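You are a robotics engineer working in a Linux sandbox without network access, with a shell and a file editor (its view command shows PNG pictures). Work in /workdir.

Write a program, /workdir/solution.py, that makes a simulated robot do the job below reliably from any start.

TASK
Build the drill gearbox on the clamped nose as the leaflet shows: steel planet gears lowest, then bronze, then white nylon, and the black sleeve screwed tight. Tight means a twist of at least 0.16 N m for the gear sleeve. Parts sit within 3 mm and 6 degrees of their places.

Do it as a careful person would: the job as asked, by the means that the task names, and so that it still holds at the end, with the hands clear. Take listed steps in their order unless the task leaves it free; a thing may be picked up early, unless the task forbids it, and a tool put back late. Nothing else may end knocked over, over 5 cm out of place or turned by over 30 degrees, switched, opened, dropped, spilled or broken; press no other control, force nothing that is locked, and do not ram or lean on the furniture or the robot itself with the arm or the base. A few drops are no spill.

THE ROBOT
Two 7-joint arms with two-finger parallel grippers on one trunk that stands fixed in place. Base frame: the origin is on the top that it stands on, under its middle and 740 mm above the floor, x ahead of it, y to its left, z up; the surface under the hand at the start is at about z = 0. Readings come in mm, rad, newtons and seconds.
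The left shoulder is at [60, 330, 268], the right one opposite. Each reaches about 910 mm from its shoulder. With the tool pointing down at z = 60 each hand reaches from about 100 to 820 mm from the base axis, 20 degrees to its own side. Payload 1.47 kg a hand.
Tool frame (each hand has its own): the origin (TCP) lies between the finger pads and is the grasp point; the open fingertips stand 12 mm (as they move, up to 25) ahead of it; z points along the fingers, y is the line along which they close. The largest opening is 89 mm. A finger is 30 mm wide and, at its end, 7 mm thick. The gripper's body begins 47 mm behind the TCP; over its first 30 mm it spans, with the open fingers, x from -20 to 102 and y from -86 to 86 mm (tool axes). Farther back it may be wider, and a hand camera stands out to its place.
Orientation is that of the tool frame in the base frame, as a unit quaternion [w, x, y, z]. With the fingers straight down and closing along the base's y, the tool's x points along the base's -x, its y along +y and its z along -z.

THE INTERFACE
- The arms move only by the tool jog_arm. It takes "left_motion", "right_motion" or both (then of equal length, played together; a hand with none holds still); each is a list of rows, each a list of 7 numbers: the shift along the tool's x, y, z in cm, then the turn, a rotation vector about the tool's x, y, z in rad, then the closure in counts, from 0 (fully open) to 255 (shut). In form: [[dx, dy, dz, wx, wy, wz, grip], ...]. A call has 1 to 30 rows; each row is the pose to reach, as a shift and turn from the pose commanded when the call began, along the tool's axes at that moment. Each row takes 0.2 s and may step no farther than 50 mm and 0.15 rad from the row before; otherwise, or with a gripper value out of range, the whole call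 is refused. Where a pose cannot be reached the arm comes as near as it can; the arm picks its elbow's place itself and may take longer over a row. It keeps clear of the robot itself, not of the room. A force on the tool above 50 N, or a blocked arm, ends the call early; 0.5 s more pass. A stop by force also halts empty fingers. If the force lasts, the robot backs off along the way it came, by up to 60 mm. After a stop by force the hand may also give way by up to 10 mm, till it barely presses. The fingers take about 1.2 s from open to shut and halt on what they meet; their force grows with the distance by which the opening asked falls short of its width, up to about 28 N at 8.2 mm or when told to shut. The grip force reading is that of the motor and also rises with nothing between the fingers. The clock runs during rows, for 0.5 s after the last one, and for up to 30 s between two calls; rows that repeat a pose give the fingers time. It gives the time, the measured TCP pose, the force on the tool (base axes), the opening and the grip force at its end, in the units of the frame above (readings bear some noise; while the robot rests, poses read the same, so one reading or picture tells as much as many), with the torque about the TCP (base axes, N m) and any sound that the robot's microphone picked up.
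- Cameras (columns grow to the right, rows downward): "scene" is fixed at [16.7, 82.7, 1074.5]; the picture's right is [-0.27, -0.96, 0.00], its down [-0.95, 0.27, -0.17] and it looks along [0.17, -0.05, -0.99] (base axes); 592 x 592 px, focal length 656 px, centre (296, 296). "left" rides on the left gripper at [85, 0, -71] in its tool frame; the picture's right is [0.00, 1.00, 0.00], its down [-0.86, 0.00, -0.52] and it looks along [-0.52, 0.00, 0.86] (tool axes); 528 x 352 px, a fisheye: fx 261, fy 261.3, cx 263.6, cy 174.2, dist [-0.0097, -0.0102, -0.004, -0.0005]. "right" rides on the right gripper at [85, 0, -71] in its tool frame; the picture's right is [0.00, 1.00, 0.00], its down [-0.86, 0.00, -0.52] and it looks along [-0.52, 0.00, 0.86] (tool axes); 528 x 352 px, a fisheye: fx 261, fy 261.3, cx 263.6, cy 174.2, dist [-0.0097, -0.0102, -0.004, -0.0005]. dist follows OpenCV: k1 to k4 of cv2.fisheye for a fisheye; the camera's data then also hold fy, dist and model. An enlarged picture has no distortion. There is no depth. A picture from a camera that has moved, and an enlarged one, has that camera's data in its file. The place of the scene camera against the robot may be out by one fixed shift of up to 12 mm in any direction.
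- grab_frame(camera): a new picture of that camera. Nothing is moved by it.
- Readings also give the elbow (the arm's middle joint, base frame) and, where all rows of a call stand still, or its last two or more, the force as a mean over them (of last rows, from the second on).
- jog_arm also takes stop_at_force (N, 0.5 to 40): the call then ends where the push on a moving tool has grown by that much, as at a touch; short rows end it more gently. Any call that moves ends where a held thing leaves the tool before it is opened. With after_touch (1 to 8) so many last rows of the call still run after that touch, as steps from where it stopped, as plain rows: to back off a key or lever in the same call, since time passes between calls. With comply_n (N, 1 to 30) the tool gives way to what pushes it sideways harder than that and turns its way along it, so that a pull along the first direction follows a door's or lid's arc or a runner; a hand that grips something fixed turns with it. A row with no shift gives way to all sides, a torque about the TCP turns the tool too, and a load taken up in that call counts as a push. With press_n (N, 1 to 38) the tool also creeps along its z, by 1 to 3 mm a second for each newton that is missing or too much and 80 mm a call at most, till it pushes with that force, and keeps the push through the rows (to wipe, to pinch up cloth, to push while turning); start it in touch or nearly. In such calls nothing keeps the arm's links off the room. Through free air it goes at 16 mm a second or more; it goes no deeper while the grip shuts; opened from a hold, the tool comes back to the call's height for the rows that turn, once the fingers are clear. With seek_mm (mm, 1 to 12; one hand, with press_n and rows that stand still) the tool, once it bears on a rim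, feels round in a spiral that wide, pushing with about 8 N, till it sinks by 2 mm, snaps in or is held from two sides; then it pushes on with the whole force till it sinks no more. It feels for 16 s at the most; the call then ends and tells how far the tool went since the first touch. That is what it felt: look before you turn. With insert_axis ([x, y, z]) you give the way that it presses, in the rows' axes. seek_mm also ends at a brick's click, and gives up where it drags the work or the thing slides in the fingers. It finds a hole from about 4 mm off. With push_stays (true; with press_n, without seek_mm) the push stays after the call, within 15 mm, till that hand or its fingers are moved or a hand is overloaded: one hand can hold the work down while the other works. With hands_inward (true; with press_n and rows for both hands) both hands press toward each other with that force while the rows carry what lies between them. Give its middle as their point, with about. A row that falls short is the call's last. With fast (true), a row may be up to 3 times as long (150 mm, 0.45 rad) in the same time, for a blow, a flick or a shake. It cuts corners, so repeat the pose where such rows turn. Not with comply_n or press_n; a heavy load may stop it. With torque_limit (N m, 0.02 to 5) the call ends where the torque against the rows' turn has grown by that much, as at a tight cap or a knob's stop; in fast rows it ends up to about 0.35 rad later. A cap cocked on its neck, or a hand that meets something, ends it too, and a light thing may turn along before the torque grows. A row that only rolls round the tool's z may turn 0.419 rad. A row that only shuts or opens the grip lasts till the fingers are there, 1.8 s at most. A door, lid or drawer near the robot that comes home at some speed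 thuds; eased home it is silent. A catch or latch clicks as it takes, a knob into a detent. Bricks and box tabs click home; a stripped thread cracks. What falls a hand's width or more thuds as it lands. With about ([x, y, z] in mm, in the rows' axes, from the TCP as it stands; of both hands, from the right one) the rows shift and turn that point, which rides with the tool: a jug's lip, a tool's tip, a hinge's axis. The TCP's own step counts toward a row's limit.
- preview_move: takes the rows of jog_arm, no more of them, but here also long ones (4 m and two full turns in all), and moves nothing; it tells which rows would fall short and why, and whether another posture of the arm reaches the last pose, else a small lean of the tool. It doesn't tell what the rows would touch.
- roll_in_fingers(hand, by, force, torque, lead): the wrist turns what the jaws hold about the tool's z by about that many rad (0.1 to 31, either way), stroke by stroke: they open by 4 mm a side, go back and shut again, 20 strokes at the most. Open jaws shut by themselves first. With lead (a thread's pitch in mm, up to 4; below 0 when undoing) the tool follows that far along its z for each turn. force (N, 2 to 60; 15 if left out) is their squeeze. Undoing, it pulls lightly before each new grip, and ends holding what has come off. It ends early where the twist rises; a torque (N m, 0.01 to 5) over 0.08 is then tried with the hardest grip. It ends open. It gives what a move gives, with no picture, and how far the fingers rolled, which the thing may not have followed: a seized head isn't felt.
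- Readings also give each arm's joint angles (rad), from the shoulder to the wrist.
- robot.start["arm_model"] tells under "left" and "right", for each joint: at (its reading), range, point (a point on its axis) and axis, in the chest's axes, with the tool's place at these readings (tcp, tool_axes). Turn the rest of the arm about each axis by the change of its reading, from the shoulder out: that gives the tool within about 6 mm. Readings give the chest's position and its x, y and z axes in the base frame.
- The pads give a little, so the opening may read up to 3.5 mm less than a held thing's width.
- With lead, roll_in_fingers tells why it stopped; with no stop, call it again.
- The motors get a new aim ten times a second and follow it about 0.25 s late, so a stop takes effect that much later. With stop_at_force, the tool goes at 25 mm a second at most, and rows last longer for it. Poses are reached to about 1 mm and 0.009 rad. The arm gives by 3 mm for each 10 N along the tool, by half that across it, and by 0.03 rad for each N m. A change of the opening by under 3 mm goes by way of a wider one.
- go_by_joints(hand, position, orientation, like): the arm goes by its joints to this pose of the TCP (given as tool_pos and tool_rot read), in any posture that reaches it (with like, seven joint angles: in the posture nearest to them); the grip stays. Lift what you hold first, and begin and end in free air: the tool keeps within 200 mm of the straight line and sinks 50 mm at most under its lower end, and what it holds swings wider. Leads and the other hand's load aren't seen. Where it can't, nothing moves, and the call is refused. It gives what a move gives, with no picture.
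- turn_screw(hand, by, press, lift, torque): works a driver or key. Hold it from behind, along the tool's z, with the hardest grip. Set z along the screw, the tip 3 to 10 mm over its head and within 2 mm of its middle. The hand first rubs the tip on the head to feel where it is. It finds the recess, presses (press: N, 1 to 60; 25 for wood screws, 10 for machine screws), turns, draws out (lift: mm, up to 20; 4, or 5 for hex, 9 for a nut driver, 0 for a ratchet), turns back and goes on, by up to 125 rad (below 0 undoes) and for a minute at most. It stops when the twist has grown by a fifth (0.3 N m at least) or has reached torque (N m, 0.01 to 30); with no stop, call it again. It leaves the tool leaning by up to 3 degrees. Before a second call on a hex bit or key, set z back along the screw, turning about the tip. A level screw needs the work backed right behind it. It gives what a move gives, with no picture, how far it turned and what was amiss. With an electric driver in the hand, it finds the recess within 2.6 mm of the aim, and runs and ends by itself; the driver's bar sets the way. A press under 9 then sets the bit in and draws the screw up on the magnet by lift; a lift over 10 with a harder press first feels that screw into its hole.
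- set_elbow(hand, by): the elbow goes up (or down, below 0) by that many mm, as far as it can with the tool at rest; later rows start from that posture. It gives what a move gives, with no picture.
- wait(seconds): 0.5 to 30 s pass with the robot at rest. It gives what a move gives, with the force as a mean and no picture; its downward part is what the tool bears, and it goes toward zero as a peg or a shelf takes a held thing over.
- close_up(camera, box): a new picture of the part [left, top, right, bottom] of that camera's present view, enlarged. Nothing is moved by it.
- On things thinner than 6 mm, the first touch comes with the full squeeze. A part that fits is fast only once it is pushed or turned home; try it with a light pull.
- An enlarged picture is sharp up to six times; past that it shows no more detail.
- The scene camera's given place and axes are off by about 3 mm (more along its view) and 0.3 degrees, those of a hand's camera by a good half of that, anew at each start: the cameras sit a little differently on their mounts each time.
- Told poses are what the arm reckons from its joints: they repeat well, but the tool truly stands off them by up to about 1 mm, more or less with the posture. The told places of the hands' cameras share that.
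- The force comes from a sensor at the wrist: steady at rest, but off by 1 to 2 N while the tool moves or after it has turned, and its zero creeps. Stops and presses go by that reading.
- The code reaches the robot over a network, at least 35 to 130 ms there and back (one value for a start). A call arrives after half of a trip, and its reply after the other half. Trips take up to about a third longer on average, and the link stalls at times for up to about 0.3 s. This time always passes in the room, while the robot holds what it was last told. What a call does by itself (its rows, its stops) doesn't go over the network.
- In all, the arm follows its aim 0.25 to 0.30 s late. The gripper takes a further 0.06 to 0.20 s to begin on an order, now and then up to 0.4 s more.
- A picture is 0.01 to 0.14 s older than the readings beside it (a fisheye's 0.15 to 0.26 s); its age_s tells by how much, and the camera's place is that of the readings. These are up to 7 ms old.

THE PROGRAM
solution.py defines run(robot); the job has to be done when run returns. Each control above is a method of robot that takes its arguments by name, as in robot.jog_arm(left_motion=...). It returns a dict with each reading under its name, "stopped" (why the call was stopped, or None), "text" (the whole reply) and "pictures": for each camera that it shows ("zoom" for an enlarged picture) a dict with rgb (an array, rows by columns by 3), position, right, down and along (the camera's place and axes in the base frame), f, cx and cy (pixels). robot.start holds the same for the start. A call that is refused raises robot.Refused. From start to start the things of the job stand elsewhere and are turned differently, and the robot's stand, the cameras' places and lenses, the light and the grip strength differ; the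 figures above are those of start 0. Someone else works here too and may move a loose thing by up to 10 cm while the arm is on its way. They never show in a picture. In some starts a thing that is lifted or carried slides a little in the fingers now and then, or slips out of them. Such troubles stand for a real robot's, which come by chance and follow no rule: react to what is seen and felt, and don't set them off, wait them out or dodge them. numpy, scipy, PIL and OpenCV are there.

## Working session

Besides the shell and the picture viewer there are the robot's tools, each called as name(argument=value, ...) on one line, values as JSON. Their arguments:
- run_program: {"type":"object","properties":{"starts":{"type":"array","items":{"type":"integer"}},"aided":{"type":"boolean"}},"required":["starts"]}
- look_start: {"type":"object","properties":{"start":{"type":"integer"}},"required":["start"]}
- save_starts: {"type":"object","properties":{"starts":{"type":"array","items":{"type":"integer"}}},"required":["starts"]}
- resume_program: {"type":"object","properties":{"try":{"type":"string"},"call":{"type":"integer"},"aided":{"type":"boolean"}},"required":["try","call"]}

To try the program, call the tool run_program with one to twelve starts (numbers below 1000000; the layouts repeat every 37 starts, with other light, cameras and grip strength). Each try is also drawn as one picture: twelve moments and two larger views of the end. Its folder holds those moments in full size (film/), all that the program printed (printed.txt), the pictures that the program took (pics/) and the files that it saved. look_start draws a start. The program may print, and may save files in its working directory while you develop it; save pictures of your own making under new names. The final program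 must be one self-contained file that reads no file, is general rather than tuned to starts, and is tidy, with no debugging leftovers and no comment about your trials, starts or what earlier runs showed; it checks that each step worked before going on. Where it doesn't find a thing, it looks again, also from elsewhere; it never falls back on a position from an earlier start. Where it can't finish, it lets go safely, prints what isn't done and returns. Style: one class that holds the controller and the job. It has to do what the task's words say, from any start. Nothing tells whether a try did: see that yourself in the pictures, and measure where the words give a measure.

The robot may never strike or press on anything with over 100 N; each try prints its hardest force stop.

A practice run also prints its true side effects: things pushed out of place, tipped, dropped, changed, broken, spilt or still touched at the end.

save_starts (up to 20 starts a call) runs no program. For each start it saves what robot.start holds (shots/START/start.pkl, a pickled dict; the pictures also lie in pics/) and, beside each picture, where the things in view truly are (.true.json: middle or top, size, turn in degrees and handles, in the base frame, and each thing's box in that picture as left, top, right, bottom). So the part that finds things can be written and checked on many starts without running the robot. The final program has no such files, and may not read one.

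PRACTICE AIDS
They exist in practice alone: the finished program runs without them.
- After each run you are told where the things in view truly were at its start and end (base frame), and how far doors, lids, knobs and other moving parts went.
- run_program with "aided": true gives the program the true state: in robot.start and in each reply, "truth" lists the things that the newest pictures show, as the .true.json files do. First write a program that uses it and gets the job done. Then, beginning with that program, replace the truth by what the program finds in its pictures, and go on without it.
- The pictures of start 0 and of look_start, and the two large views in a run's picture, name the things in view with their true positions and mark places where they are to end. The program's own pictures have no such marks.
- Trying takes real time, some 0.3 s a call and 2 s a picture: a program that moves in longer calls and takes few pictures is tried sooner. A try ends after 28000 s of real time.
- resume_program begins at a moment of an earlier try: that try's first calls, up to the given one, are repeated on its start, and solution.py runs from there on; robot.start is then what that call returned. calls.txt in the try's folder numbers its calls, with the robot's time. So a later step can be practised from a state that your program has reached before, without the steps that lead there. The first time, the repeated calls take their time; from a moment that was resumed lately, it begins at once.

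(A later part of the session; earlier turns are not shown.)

```bash
cd /workdir && cat src/7_planner.py
```

```text
    # ------------------------------------------------------------ planning

    def placement(self, hand, shape, in_hand, targets):
        """The best way to set a part, held so, onto one of some targets; None if there is none.

        The tool's pose in it is that with the part right home; it is let go by release above that.
        A part is best laid down with its top away from the robot, to be stood up from there.
        """
        upright = inverse(in_hand)
        hinge = unit(upright[:3, 1] * [1, 1, 0])
        opened = gripper(round(shape.width + LET_GO))
        choices = []
        for target, tilt in ((target, tilt) for target in targets for tilt in target.tilts):
            tools = spin(Z, compass(24)) @ spin(hinge, tilt) @ upright
            parts = tools[0] @ in_hand
            tools[:, :3, 3] += target.place - Z * lowest(parts, shape.skin)
            if tilt_of(tools[0]) < np.pi - MOST_LEAN:
                continue
            joints, reached = solve(self.arms[hand], tools)
            costs = 0.8 * (np.pi - tilt_of(tools[0])) + 0.3 * abs(tilt) + self.effort(hand, joints) + target.cost
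            costs += 0.25 * (tools[:, :2, 0] @ unit(target.place - self.nose.pose[:3, 3] * [1, 1, 0] - Z * target.place[2])[:2] + 1) * target.on_pin
            ways = (tools @ in_hand)[:, :2, 2]
            costs += 0.6 * (length(ways) - ways[:, 0])
            choices += [(costs[k], tools[k], joints[k], target) for k in np.flatnonzero(reached)]
        best = None
        for cost, tool, joints, target in sorted(choices, key=lambda choice: choice[0]):
            if best and cost >= best.cost:
                break
            releases = np.array(target.releases, float)
            raised = frame(np.outer(releases, Z)) @ tool
            gaps = np.minimum(self.clearance(hand, raised, opened.skin, target.skip), lowest(raised, opened.corners))
            totals = cost + target.haste * (releases - releases[0]) + 0.15 * np.maximum(2.5 - gaps, 0) + 100 * (gaps < 0.6)
            k = totals.argmin()
            above = frame(np.outer([0.5, 1], Z) * target.hover) @ tool
            if (totals[k] < (best.cost if best else 100) and self.clearance(hand, above, opened.coarse).min() > 2
                    and solve(self.arms[hand], above, joints)[1].all() and self.arm_room(hand, joints[None])[0] > 0):
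                best = SimpleNamespace(cost=totals[k], tool=tool, release=releases[k], target=target)
        return best

    def plan(self, thing, targets):
        """The best grasp of a thing with which it can be set onto one of the targets, or None.

        Either face of a gear on its edge may become its top.
        """
        poses, grasps = [thing.pose], []
        if looks(thing.shape, thing.pose)[0] is GEAR_ON_EDGE:
            poses.append(upended(thing.shape, thing.pose))
        for thing.pose in poses:
            grasps.append(self.best_grasp(thing, targets))
        which = np.argmin([grasp.cost if grasp else np.inf for grasp in grasps])
        thing.pose = poses[which]
        return grasps[which]

    def best_grasp(self, thing, targets):
        """The grasp of a thing that costs least together with setting it onto one of the targets, or None."""
        shape, axis = thing.shape, thing.pose[:3, 2]
        level = unit(np.cross(Z, axis) if abs(axis[2]) < 0.997 else np.cross(axis, X))
        base = thing.pose.copy()
        base[:3, :2] = np.column_stack([np.cross(level, axis), level])
        lean, side = (grid.ravel() for grid in np.meshgrid(wrap(compass(24)), [0, -6, 6, -8.5, 8.5, -11.5, 11.5]))
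        pad = np.outer(side, X) + Z * (fingertip(shape.width) - shape.bite)
        holds = frame(Z * shape.hold) @ spin(Y, lean) @ spin(X, np.pi) @ frame(-pad)
        tools = (base @ spin(Z, compass(24))[:, None] @ holds).reshape(-1, 4, 4)
        hold = np.arange(len(tools)) % len(holds)
        closed = gripper(round(shape.width))
        slant, skew, floor = np.pi - tilt_of(tools), np.abs(tools[:, 2, 1]), lowest(tools, closed.corners)
        costs = 0.6 * slant + 2 * skew + (0.004 * side ** 2 / shape.width * 14)[hold] + 0.15 * np.maximum(2.5 - floor, 0)
        order = np.flatnonzero((slant < MOST_LEAN) & (skew < 0.55) & (floor > 0.9))
        placements, choices = {}, []
        for hand in HANDS if len(order) else ():
            joints, reached = solve(self.arms[hand], tools[order])
            totals = costs[order] + self.effort(hand, joints) + 0.8 * np.maximum(np.abs(lean[hold[order]]) - max(targets[0].tilts), 0)
            choices += [(totals[k], hand, order[k], joints[k]) for k in np.flatnonzero(reached)]
        best = None
        for bound, hand, k, joints in sorted(choices, key=lambda choice: choice[0]):
            if best and bound >= best.cost - 0.25:
                break
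            key = hand, hold[k]
            if placements.get(key, True) is None or any(self.tried(thing, tools[k], hand)):
                continue
            grasp = self.try_grasp(hand, thing, tools[k], joints, shape.width)
            if grasp is None:
                continue
            if key not in placements:
                placements[key] = self.placement(hand, shape, inverse(holds[hold[k]]), targets)
            if placements[key]:
                grasp.cost += costs[k] + self.effort(hand, joints[None])[0] + placements[key].cost
                best = grasp if best is None or grasp.cost < best.cost else best
        return best

    def best_nip(self, gear):
        """The best grasp of a gear's top with the very tips of the fingers, or None. The tips lean, with their
        lower corners on the bench. A gear on its edge is taken by its faces."""
        width, top, headings = gear.shape.width, 9, compass(48)
        if looks(gear.shape, gear.pose)[0] is GEAR_ON_EDGE:
            width, top, headings = 9, 13, np.arctan2(-gear.pose[0, 2], gear.pose[1, 2]) + compass(2)
        heading, lean, side = (grid.ravel() for grid in np.meshgrid(headings, np.arange(-0.6, 0.61, 0.02), np.arange(-12, 12.1, 1)))
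        level = 15 * np.abs(np.sin(lean)) - side * np.sin(lean)
        places = apply(gear.pose, gear.shape.middle) * [1, 1, 0] + np.outer(level, Z)
        tools = frame(places) @ spin(Z, heading) @ spin(Y, lean) @ spin(X, np.pi) @ frame(-np.outer(side, X) - Z * fingertip(width))
        costs = np.maximum(level + 5 - top, 0) + 0.3 * np.maximum(np.abs(side) - 8, 0) + np.abs(lean)
        corners, choices = gripper(round(width + 5)).corners, []
        for hand in HANDS:
            order = np.flatnonzero(top - level > 2.2)
            for points in (corners[corners[:, 2] > 20], corners[::4], corners):
                order = order[self.clearance(hand, tools[order], points, [gear]) > 0.8]
            order = order[costs[order].argsort()[:300]]
            joints, reached = solve(self.arms[hand], tools[order])
            totals = costs[order] + self.effort(hand, joints)
            choices += [(totals[k], hand, order[k], joints[k]) for k in np.flatnonzero(reached)]
        best = None
        for bound, hand, k, joints in sorted(choices, key=lambda choice: choice[0]):
            if best and bound >= best.cost - 0.5:
                break
            grasp = not any(self.tried(gear, tools[k], hand)) and self.try_grasp(hand, gear, tools[k], joints, width)
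            if grasp:
                grasp.cost += bound
                best = grasp if best is None or grasp.cost < best.cost else best
        return best

    def tried(self, thing, tool, hand):
        """For each grasp of a thing that failed: whether this one is much the same."""
        return [hand == used and length(turn_of(inverse(failed) @ tool)) < 0.2 for used, failed in thing.failures]

    def try_grasp(self, hand, thing, tool, joints, width):
        """A grasp of some width at this tool pose with the best opening and its cost, or None if something is in the way."""
        shape = thing.shape
        if self.clearance(hand, tool, gripper(round(width + 5)).coarse, [thing])[0] < 0.8:
            return None
        back = 30 + fingertip(width) - apply(inverse(tool) @ thing.pose, shape.skin)[:, 2].min()
        way = tool @ frame(np.outer([0, 0.15, 0.3, 0.5, 0.75, 1], -Z * back))
        closed = gripper(round(width))
        squeezed = self.clearance(hand, tool, closed.skin, [thing])[0]
        carried = apply(inverse(tool) @ thing.pose, shape.skin)
        best = None
        for gap, cost in ((4.5, 0), (2.5, 0.35)):
            opened = gripper(round(width + 2 * gap))
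            room = min(self.clearance(hand, way[:2], opened.skin, [thing]).min(), squeezed + 1.5,
                       self.clearance(hand, way[2:], opened.coarse, [thing]).min())
            cost += 0.12 * max(6 - room, 0) + 0.4 * max(2 - room, 0)
            if room > 0.8 and (best is None or cost < best.cost):
                best = SimpleNamespace(cost=cost, hand=hand, tool=tool, standoff=way[-1], width=width, opening=width + 2 * gap)
        if best is None or distance(gripper(round(best.opening)), np.eye(4), carried).min() < 0.5:
            return None
        lifted = frame(Z * LIFT) @ way[:4]
        eye = apply(way[-1], CAMERA[:3, 3])
        unseen = np.any([hidden(*other, apply(thing.pose, shape.skin[::5]), eye, 0) for other in self.blockers(tool[:3, 3], [thing])] or [[0]], 0)
        best.cost += 2 * max(unseen.mean() - 0.25, 0)
        fits = (self.clearance(None, lifted, carried, [thing]).min() > -1 and unseen.mean() < 0.7
                and self.clearance(hand, lifted, closed.coarse, [thing]).min() > 0.5
                and solve(self.arms[hand], way[-1], joints)[1][0] and self.arm_room(hand, joints[None])[0] > 0)
        return best if fits else None

    # ------------------------------------------------------------ picking

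    def holds(self, hand, shape):
        return -4 < self.opening(hand) - shape.width < 2.5

    def refit(self, hand, thing, reach):
        """Looks closely at a loose thing and corrects its pose. Tells whether it is there."""
        shape = thing.shape
        middle = apply(thing.pose, shape.middle)
        view = self.picture(hand, middle, shape.size + reach)
        blockers = self.blockers(middle, [thing])
        pose, support = locate(view, shape, [thing.pose], spread(reach, 1), [4, 4, 3, 0.08, 0.08, 0.3], blockers)
        resting = self.rest(view, shape, pose)
        level = abs(pose[2, 2]) > 0.998
        flat = spin(X, np.pi * (pose[2, 2] < 0))
        resting = moved(resting, [0, 0, 0], leaning(pose, flat) * level, apply(resting, shape.middle))
        doubt = [4, 4, 0.1, 0.004, 0.004, 0.3] if level else [4, 4, 0.4, 0.05, 0.05, 0.3]
        resting, borne = refine([view], looks(shape, pose)[0], resting, doubt, (0.8, 0.5, 0.3), blockers)
        if apply(pose - resting, shape.middle)[2] < 3 or borne > support - 0.1:
            pose, support = resting, borne
        LOG('refit', thing.kind, P6(thing.pose), '->', P6(pose), '%.2f' % support)
        if support < SEEN:
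            return False
        thing.pose = pose
        if thing.kind in END_MARKS:
            as_is, other = (refine([view], END_MARKS[thing.kind], way, [0.2] * 3 + [0.003] * 3, (0.5, 0.3), blockers)[1]
                            for way in (pose, upended(shape, pose)))
            LOG('marks %.2f %.2f' % (as_is, other))
            thing.pose = upended(shape, pose) if other > as_is + 0.25 else pose
        if thing.kind == "gear":
            self.note_shade(view, thing, pose)
        return True

    def inspect(self, grasp, thing):
        """Corrects the poses of a thing and of the loose ones that a grasp comes near. Tells whether it is there."""
        if not self.refit(grasp.hand, thing, 9):
            return False
        fingers = apply(grasp.tool, gripper(round(grasp.opening)).coarse)
        for other in self.loose():
            if other is not thing and distance(other.shape, other.pose, fingers).min() < 5:
                self.refit(grasp.hand, other, 4)
        return True

    def look_ahead(self, grasp, thing):
        """Looks round a thing from above all parts, since things may have been moved. Tells whether any was."""
        hand = gripper(round(grasp.opening))
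        rise = frame(np.outer(np.linspace(0, max(self.floor + 3 - lowest(grasp.standoff, hand.corners), 0), 5), Z)) @ grasp.standoff
        free = np.cumprod(self.clearance(grasp.hand, rise[1:], hand.coarse) > 6).sum()
        self.travel(grasp.hand, rise[free], grasp.opening)
        before = list(self.things)
        view = self.picture(grasp.hand, apply(thing.pose, thing.shape.middle), 100)
        self.strike_off([view])
        self.recognise([view], COUNTS, 0.8)
        return [*map(id, before)] != [*map(id, self.things)]

    def approach(self, thing, plan):
        """Takes a hand to a thing and looks at it. Returns the grasp that a plan then gives, or None."""
        grasp = plan(thing)
        for visit in range(5):
            if grasp is None:
                return None
            looked = None
            try:
                if visit or not self.look_ahead(grasp, thing):
                    self.travel(grasp.hand, grasp.standoff, grasp.opening)
                    looked = grasp
            except Setback:
                thing.failures.append((grasp.hand, grasp.tool))
                raise
            if not among(thing, self.things) or looked and not self.inspect(looked, thing):
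                self.forget(thing)
                raise Setback(f"the {thing.kind} isn't where it was")
            grasp = plan(thing)
            if grasp and looked and grasp.hand == looked.hand and (visit > 2 or alike(looked.standoff, grasp.standoff, 25, 0.3)):
                return grasp
        raise Setback(f"the {thing.kind} looks different each time")

    def descend(self, grasp, dip):
        """Takes the open fingers to a grasp, and by dip beyond it unless they touch down. Tells whether they got there."""
        hand = grasp.hand
        self.order[hand] = closure(grasp.opening)
        if not alike(self.tool(hand), grasp.standoff, 6, 0.06):
            self.go(hand, grasp.standoff)
        self.move(hand, grasp.tool @ frame(-Z * (length((grasp.standoff - grasp.tool)[:3, 3]) - 24)), rest=1)
        self.move(hand, grasp.tool @ frame(Z * dip), step=5, rest=1, stop_at_force=6)
        return apply(inverse(grasp.tool), self.tool(hand)[:3, 3])[2] > -1.5

    def pick(self, thing, grasp):
        """Grips a thing and lifts it clear."""
        hand, shape = grasp.hand, thing.shape
        if self.descend(grasp, shape.dip):
            self.grip(hand, -1)
        if self.order[hand] < 255 or not self.holds(hand, shape):
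            thing.failures.append((hand, grasp.tool))
            self.grip(hand, grasp.opening)
            self.move(hand, grasp.standoff)
            raise Setback(f"the fingers didn't close on the {thing.kind}")
        thing.in_hand = inverse(self.tool(hand)) @ thing.pose
        thing.in_hand[1, 3] -= apply(thing.in_hand, Z * shape.hold)[1]
        self.forget(thing)
        self.load[hand] = thing
        lifted = moved(self.tool(hand), Z * LIFT)
        away = moved(grasp.standoff, Z * LIFT)
        self.follow(hand, between(self.tool(hand), lifted, 6) + between(lifted, away, 15))
        self.check_load(hand)

    def forget(self, thing):
        self.traces += [thing.pose[:3, 3]] * among(thing, self.things)
        self.things = [other for other in self.things if other is not thing]

    def check_load(self, hand):
        if not self.holds(hand, self.load[hand].shape):
            raise Setback(f"the {self.load[hand].kind} slipped out")

    def measure_load(self, hand, view):
        """Corrects where the held thing sits in the fingers from a view. Returns by how far it was out."""
        thing = self.load[hand]
        shape, axes = thing.shape, view.tool[:3, :3]
        expected = view.tool @ thing.in_hand
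        pivot = apply(expected, Z * shape.hold)
        near = spread(3, 0.6, axes[:, 0], axes[:, 1])
        pose, support = locate(view, shape, [expected], near, [2, 2, 0.3, 0.03, 0.06, 0.3], basis=axes)
        if support < 0.65:
            wide = np.array([across * axes[:, 1] + down * axes[:, 2] for across in (-1, 0, 1) for down in np.arange(-14, 14.1, 0.7)])
            guesses = [moved(expected, [0, 0, 0], axes[:, 1] * swing, pivot) for swing in (0, -0.1, 0.1, -0.2, 0.2, -0.35, 0.35, -0.5, 0.5)]
            slid, better = locate(view, shape, guesses, wide, [3, 1, 5, 0.05, 0.3, 0.3], basis=axes)
            if better > support:
                pose, support = slid, better
        if support < SEEN:
            raise Setback(f"the {thing.kind} can't be made out in the fingers")
        thing.in_hand = inverse(view.tool) @ pose
        LOG('held', thing.kind, P6(thing.in_hand), '%.2f' % support)
        return pose

    # ------------------------------------------------------------ setting down

    def aim(self, hand, target):
        """Measures the held part and its seat in one picture. Returns the tool's pose with the part home."""
        thing = self.load[hand]
        shape = thing.shape
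        held = self.tool(hand) @ thing.in_hand
        points = np.vstack([apply(held, shape.skin), target.landmarks])
        middle = (points.min(0) + points.max(0)) / 2
        view = self.picture(hand, middle, length(points - middle).max() * 0.9 + 4)
        held = self.measure_load(hand, view)
        self.sight(view, target.base, [(shape, held)])
        return moved(view.tool, apply(target.base.pose, target.local) - held[:3, 3], leaning(held, frame()), held[:3, 3])

    def sight(self, view, base, blockers):
        """Corrects the pose of a seated part from a view. Tells whether it was made out."""
        gears = [thing for thing in self.things if thing.base is base and thing.kind == "gear"]
        shape, guesses = base.shape, [base.pose]
        if shape.folds == 3:
            top = plate_top(shape)
            pins = [PINS[length(apply(base.pose, PINS + Z * top) - gear.pose[:3, 3]).argmin()] for gear in gears]
            shape = make_shape([*shape.solids, *(tube(7.5, top, top + 9, hole=2.7, at=pin, edges="T") for pin in pins)])
            guesses = base.pose @ spin(Z, np.arange(-0.3, 0.31, 0.03))
        blockers = blockers + self.blockers(base.pose[:3, 3], [base, self.clamp, *gears])
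        pose, support = locate(view, shape, guesses, spread(3, 0.6), [1.5, 1.5, 0.1, 0.003, 0.003, 0.3], blockers)
        LOG('sight', base.kind, P6(pose), '%.2f' % support)
        if support > SEEN:
            upright = moved(pose, Z * (base.pose - pose)[2, 3], leaning(pose, frame()))
            self.carry_along(base, upright if base.shape.folds == 3 else frame(upright[:3, 3]))
        return support > SEEN

    def carry_along(self, base, pose):
        """Takes a seated part to a new pose, and the gears on its pins with it."""
        for thing in self.things:
            if thing.base is base and thing.kind == "gear":
                thing.pose = pose @ inverse(base.pose) @ thing.pose
        base.pose = pose

    def insert(self, hand, targets):
        """Takes the held part to a seat and into it. Returns that target, also if the part slips out right over it."""
        thing = self.load[hand]
        way = self.placement(hand, thing.shape, thing.in_hand, targets)
        if way is None:
            raise Setback(f"the {thing.kind} can't be seated as it is held")
        try:
            self.travel(hand, moved(way.tool, Z * way.target.hover))
            self.lower(hand, way)
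        except Setback:
            if self.holds(hand, thing.shape) or length((self.tool(hand) - way.tool)[:2, 3]) > 15:
                raise
        return way.target

    def lower(self, hand, way):
        """Lowers the held part onto its seat till it is in far enough."""
        thing, target = self.load[hand], way.target
        shape = thing.shape
        for across, along in MISSES:
            self.check_load(hand)
            home = self.aim(hand, target)
            home = moved(home, across * home[:3, 1] + along * unit(np.cross(home[:3, 1], Z)))
            poised = moved(home, Z * (shape.entry + shape.dip + 2.5))
            self.move(hand, poised, step=10, rest=1)
            self.move(hand, moved(home, Z * way.release), step=1.5 if shape.entry < 12 else 3, rest=1, stop_at_force=12)
            self.check_load(hand)
            height = (self.tool(hand) - home)[2, 3]
            LOG('insert', thing.kind, 'release', way.release, 'height %.2f' % height, P6(thing.in_hand))
            if height < max(shape.enough, way.release + 1):
                return
            self.move(hand, moved(home, Z * target.hover), step=10, rest=3)
        raise Setback(f"the {thing.kind} doesn't go in")

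    def let_go(self, hand):
        """Opens the fingers, at first so little that they guide the thing as it settles, and takes them up and away."""
        thing, self.load[hand] = self.load[hand], None
        thing.pose = self.tool(hand) @ thing.in_hand
        self.things.append(thing)
        for slack in (1.8, LET_GO):
            self.grip(hand, thing.shape.width + slack)
        self.move(hand, moved(self.tool(hand), Z * (25 + apply(thing.pose, thing.shape.skin)[:, 2].max()
                                                    - apply(thing.pose, Z * thing.shape.hold)[2])), step=12, rest=3)
        return thing

    def seats(self, kind, base):
        """The free seats for a kind of part on a seated one."""
        shape = SHAPES[kind]
        places = [Z * SEAT_LEVELS[kind]]
        if kind == "gear":
            top = plate_top(base.shape)
            taken = [thing.pose[:3, 3] for thing in self.things if thing.base is base]
            places = [pin + Z * top for pin in PINS if all(length(apply(base.pose, pin + Z * top) - at) > 10 for at in taken)]
        elif kind == "carrier":
            places = [Z * plate_top(base.shape)]
        rim = apply(base.pose, base.shape.skin[base.shape.skin[:, 2] > base.shape.skin[:, 2].max() - 13])
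        lowest_release = {"gear": 2.5, "carrier": 1, "spindle": 2, "washer": 2, "sleeve": 2}.get(kind, -2)
        skip = [thing for thing in self.things if thing.kind == {"sleeve": "motor", "washer": "ring"}.get(kind)]
        return [make_target(apply(base.pose, place), base=base, local=place, skip=skip, on_pin=kind == "gear", landmarks=rim,
                            releases=np.linspace(lowest_release, max(shape.enough - 0.5, lowest_release), 8),
                            hover=shape.entry + HOVER[kind], haste=0.5 / shape.enough) for place in places]
```

```bash
cd /workdir && cat src/9_job.py
```

```text
    def freedom(self, skip):
        """For each cell of the bench: how much room a hand has there, but for some things."""
        taken = ~self.mat
        for level in (5, 30):
            taken |= self.room(BENCH + Z * level, skip, "left") < 1
        free = np.minimum(ndimage.distance_transform_edt(~taken) * CELL, 100)
        return free - np.maximum(np.abs(BENCH[..., 1] - np.mean(self.sides)) + 150 - np.ptp(self.sides) / 2, 0)

    def spots(self, thing, tilts):
        """For each arm, the freest place on the mat to set a thing down, at one of some tilts."""
        free = self.freedom([thing])
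        free -= 0.05 * length(BENCH - self.nose.pose[:3, 3]) + np.maximum(60 - length(BENCH - thing.pose[:3, 3]), 0)
        targets = []
        for arm in self.arms.values():
            merit = free - 0.3 * np.maximum(np.abs(length(BENCH - arm.points[0] * [1, 1, 0]) - 330) - 70, 0)
            targets.append(make_target(BENCH.reshape(-1, 3)[merit.argmax()], tilts=sorted({*tilts, *np.negative(tilts)}),
                                       cost=(100 - merit.max()) / 100, skip=[thing]))
        return targets

    def put_down(self, hand, targets):
        """Sets the held thing down on the mat. Where it is left to tip over, it has to be found again."""
        thing = self.load[hand]
        way = self.placement(hand, thing.shape, thing.in_hand, targets)
        if way is None:
            raise Setback(f"there is no place to set the {thing.kind} down")
        self.travel(hand, moved(way.tool, Z * way.target.hover))
        self.check_load(hand)
        self.move(hand, moved(way.tool, Z * (way.release or -2)), step=3, rest=1, stop_at_force=4)
        self.let_go(hand)
        thing.failures, thing.moves = [], thing.moves + 1
        if min(abs(tilt_of(thing.pose) - tilt_of(poses[0])) for poses in rests(thing.kind)) > 0.15:
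            self.forget(thing)

    def set_aside(self, thing):
        """Moves a thing to a free place, nearer to upright if that can be done. Tells whether it could be gripped."""
        lying = [(tilt,) for tilt, _ in RESTS.get(thing.kind, []) if tilt_of(thing.pose) > 2 > tilt > 1][:1]
        for tilts in (TIPS_UPRIGHT.get(thing.kind, (0,)), *lying, (tilt_of(thing.pose),)):
            targets = self.spots(thing, tilts)
            grasp = self.approach(thing, partial(self.plan, targets=targets))
            if grasp:
                self.pick(thing, grasp)
                self.put_down(grasp.hand, targets)
                return True
        return False

    def best_drag(self, hand, gear):
        """The straight shift of a hand that takes the gear in its fingers most into the open."""
        shifts = on_circle(1, compass(36))[:, None] * np.arange(0, 73, 4)[:, None]
        tools, places = frame(shifts.reshape(-1, 3)) @ self.tool(hand), apply(gear.pose, gear.shape.middle) + shifts
        gaps = self.clearance(hand, tools, gripper(round(self.opening(hand))).skin, [gear]).reshape(shifts.shape[:2])
        gaps = np.minimum(gaps, self.room(places, [gear]) - 8)
        clear = (gaps > np.minimum(gaps[:, :1] + 0.1 * length(shifts), 2) - 0.3) & solve(self.arms[hand], tools)[1].reshape(gaps.shape)
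        free = ndimage.map_coordinates(self.freedom([gear]), np.moveaxis((places - BENCH[0, 0])[..., :2] / CELL, -1, 0), order=1)
        merit = np.where(np.cumprod(clear, 1), np.minimum(free, 60) - 0.1 * length(shifts), -99)
        return shifts.reshape(-1, 3)[merit.argmax()]

    def draw_out(self, gear):
        """Nips a gear that can't be gripped and draws it over the mat into the open. Tells whether that was tried.
        The squeeze is light, or the gear would pop out."""
        grasp = gear.kind == "gear" and apply(gear.pose, gear.shape.middle)[2] < 9 and self.approach(gear, self.best_nip)
        if not grasp:
            return False
        hand, shift = grasp.hand, 0 * Z
        if self.descend(grasp, 2):
            self.grip(hand, grasp.width - 2)
            start = self.tool(hand)
            self.move(hand, moved(self.commanded[hand], self.best_drag(hand, gear) + 0.7 * Z), step=6, stop_at_force=8)
            shift = (self.tool(hand) - start)[:3, 3] * [1, 1, 0]
            self.grip(hand, grasp.opening)
        self.move(hand, moved(grasp.standoff, shift), step=12, rest=3)
        before, gear.pose = gear.pose, moved(gear.pose, shift)
        if not self.refit(hand, gear, 9):
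            gear.pose = before
        drawn = length((gear.pose - before)[:3, 3]) > 4
        gear.failures = [] if drawn else [*gear.failures, (hand, grasp.tool)]
        return True

    def make_way(self, thing):
        """Moves a thing that can't be gripped for its seat, or else the nearest loose thing that can be moved.
        Where none can, they are all made out anew and the arms are parked otherwise."""
        points = apply(thing.pose, thing.shape.skin)
        gaps = [(distance(other.shape, other.pose, points).min(), other) for other in self.loose()
                if other is not thing and other.kind != "washer"]
        near = [other for gap, other in sorted(gaps, key=lambda pair: pair[0] - pair[1].shape.size) if gap < 60]
        if not (self.set_aside(thing) or self.draw_out(thing) or any(self.set_aside(other) for other in near)):
            if not thing.failures:
                self.bearing += 2.4
                view = self.look(apply(thing.pose, thing.shape.middle), 100, 260, 0.45, bearing=self.bearing)
                if view:
                    for other in [thing, *near]:
                        self.forget(other)
                    self.examine([view])
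                self.park_anew(self.swings[1:] + self.swings[:1])
                raise Setback(f"the {thing.kind} can't be reached")
            thing.failures = []

    # ------------------------------------------------------------ the job

    def seat_of(self, thing, target):
        """The pose in which a part comes to rest in a seat."""
        return frame(apply(target.base.pose, target.local) + Z * THREAD * (thing.kind == "sleeve"))

    def settle(self, thing, seats, play):
        """Notes a part as seated if it lies in one of some seats, but for some play. Tells whether it does."""
        for target in seats:
            seat, pose = self.seat_of(thing, target), thing.pose
            if length(apply(pose - seat, thing.shape.middle)) < play and tilt_of(pose) < 0.07:
                thing.pose, thing.base = moved(pose, Z * (seat - pose)[2, 3], leaning(pose, frame())), target.base
        return thing.base is not None

    def seated(self, hand, thing, target):
        """Looks whether a part that was let go sits in its seat, if need be also from another side."""
        seat = self.seat_of(thing, target)
        points = np.vstack([apply(seat, thing.shape.skin), target.landmarks])
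        middle = (points.min(0) + points.max(0)) / 2
        radius = length(points - middle).max() + 4
        seen = self.find_at_seat(self.picture(hand, middle, radius), thing, target)
        if thing.base is None:
            self.bearing += 2.4
            view = self.look(middle, radius, 190, 0.45, bearing=self.bearing)
            seen = self.find_at_seat(view, thing, target) if view else seen
        if not seen:
            self.forget(thing)
        return thing.base is not None

    def find_at_seat(self, view, thing, target):
        """Notes where a view shows a part, in its seat or above it. Tells whether it is made out."""
        shape, seat = WASHER_HOLE if thing.kind == "washer" else thing.shape, self.seat_of(thing, target)
        blockers = self.blockers(seat[:3, 3], [thing, self.clamp])
        sway = 0.003 if thing.kind == "washer" else 0.02
        pose, support = locate(view, shape, [seat], spread(4, 0.7), [3, 3, 0.1, sway, sway, 0.3], blockers)
        if thing.kind == "gear":
            thing.pose, thing.base = seat, target.base
            self.sight(view, target.base, [])
        LOG('VERIFY', thing.kind, P6(pose), 'seat', P6(self.seat_of(thing, target)), 'off %.2f' % length(apply(pose - self.seat_of(thing, target), shape.middle)), '%.2f' % support)
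        thing.pose, thing.base = pose, None
        if support > SEEN and self.settle(thing, [target], 1.5):
            return True
        higher = frame(np.outer(np.arange(0, shape.entry + 6, 2), Z)) @ seat
        pose, _ = best_match(view, looks(shape, seat)[1], higher, spread(3, 1), 0.7, [*blockers, (view.hand, view.tool)])
        thing.pose, support = locate(view, shape, [pose], spread(12, 1), [3, 3, 3, 7 * sway, 7 * sway, 0.3], blockers)
        LOG('NOT SEATED?', P6(thing.pose), '%.2f' % support)
        if support > SEEN:
            self.settle(thing, [target], 2)
        return support > SEEN

    def base_for(self, kind):
        """The seated part that the next one goes onto."""
        stack = [self.nose, *(thing for thing in self.things if thing.base is not None)]
        under = {"gear": ("spindle", "carrier"), "carrier": ("spindle", "carrier"), "washer": ("ring",), "motor": ("ring",)}
        return [thing for thing in stack if thing.kind in under.get(kind, ("nose",))][-1]

    def fit(self, kind, metal):
        """One try at seating a part. Tells whether it sits."""
        self.search(kind)
        seats = self.seats(kind, self.base_for(kind))
        things = sorted(self.loose(kind, metal), key=lambda thing: tilt_of(thing.pose).round(1) + len(thing.failures) - thing.pose[2, 3] / 10)
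        if not things:
            raise Setback(f"no {kind} is to be found")
        for thing in things:
            grasp = self.approach(thing, partial(self.plan, targets=seats))
            if not among(thing, self.loose(kind, metal)):
                return False
            if self.settle(thing, seats, 2):
                return True
            if grasp:
                self.pick(thing, grasp)
                target = self.insert(grasp.hand, seats)
                self.let_go(grasp.hand)
                return self.seated(grasp.hand, thing, target)
        self.make_way(things[0])
        return False

    def recover(self):
        """Frees the hands after a setback: what is still held goes down on the mat, what fell has to be found."""
        for hand, thing in self.load.items():
            if thing and self.holds(hand, thing.shape):
                self.put_down(hand, self.spots(thing, (0, tilt_of(thing.pose))))
            elif thing:
                self.load[hand] = None
                self.traces.append((self.traces[-1] + self.tool(hand)[:3, 3]) / 2)
                self.traces.append(self.tool(hand)[:3, 3])

    def persist(self, action, *arguments):
        """Repeats an action till it tells that it is done."""
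        for _ in range(12):
            try:
                self.recover()
                if action(*arguments):
                    return
            except Setback as setback:
                print(f"Trying again: {setback}.")
                LOG('SETBACK', setback)
        raise Setback("too many tries failed")

    def tighten(self):
        """One try at screwing the sleeve down. Tells whether it is tight."""
        sleeve, motor = (next(thing for thing in self.things if thing.kind == kind) for kind in ("sleeve", "motor"))
        shape = sleeve.shape
        level = sleeve.pose[2, 3] + shape.solids[1].top + fingertip(shape.width) - 7
        tools = frame([*sleeve.pose[:2, 3], level]) @ spin(Z, compass(24)) @ spin(X, np.pi)
        choices = []
        for hand in HANDS:
            joints, reached = solve(self.arms[hand], tools)
            costs = self.effort(hand, joints) + np.abs(joints[:, 6] + 0.8) + np.abs(joints[:, 3] - 2.2)
            choices += [(costs[k], hand, k) for k in np.flatnonzero(reached)]
        _, hand, k = min(choices)
        self.travel(hand, moved(tools[k], Z * 30), shape.width + 10)
        view = self.picture(hand, apply(sleeve.pose, shape.middle), shape.size + 6)
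        pose, support = locate(view, shape, [sleeve.pose], spread(3, 0.7), [2, 2, 0.1, 0.01, 0.01, 0.3], [(motor.shape, motor.pose)])
        goal = moved(tools[k], (pose - sleeve.pose)[:3, 3] * [1, 1, 0] * (support > SEEN))
        if self.move(hand, goal, step=5, stop_at_force=8):
            self.move(hand, moved(goal, Z * 30))
            raise Setback("the fingers don't pass over the sleeve")
        rolled, tight = 0, False
        while rolled < 45 and not tight:
            reply = self.call("roll_in_fingers", hand=hand, by=24, force=15, torque=TIGHT, lead=1.5)
            LOG(reply["text"].split("chest axes")[1].split("\n")[1:])
            rolled += 24
            tight = "rose to the torque" in reply["text"]
        self.start_anew(hand)
        self.grip(hand, shape.width + 14)
        self.move(hand, moved(self.tool(hand), Z * 45), step=15, rest=3)
        view = self.picture(hand, apply(sleeve.pose, shape.middle), shape.size + 6)
        home = moved(sleeve.pose, Z * (self.seats("sleeve", self.nose)[0].place - sleeve.pose[:3, 3])[2])
        pose, support = locate(view, shape, [home], spread(3, 0.7), [0.3, 0.3, 4, 0.01, 0.01, 0.3], [(motor.shape, motor.pose)])
        LOG('TIGHT', tight, P6(pose), '%.2f' % support)
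        return tight and (support < SEEN or (pose - home)[2, 3] < 2)

    def withdraw(self, hand):
        """Parks a hand. What it still holds is first lowered till it rests, and let go."""
        if self.load[hand]:
            self.move(hand, moved(self.tool(hand), -Z * self.tool(hand)[2, 3]), step=4, stop_at_force=4)
            self.let_go(hand)
        self.park(hand)

    def build(self):
        """Does the job, or as much of it as can be done, and leaves the hands empty and clear."""
        try:
            self.survey()
            while self.steps:
                self.persist(self.fit, *self.steps[0])
                self.steps.pop(0)
                if self.swings != SWINGS:
                    self.park_anew(SWINGS)
            self.persist(self.tighten)
            print("The gearbox is built and its sleeve is tight.")
        except Setback as setback:
            left = [" ".join(filter(None, step[::-1])) for step in self.steps] + ["tightening the sleeve"]
            print(f"Not done ({setback}): {', '.join(left)}.")
        for action in (self.recover, *(partial(self.withdraw, hand) for hand in HANDS)):
            try:
                action()
            except Setback as setback:
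                print(f"The hands aren't clear: {setback}.")


def run(robot):
    GearboxBuilder(robot).build()
```

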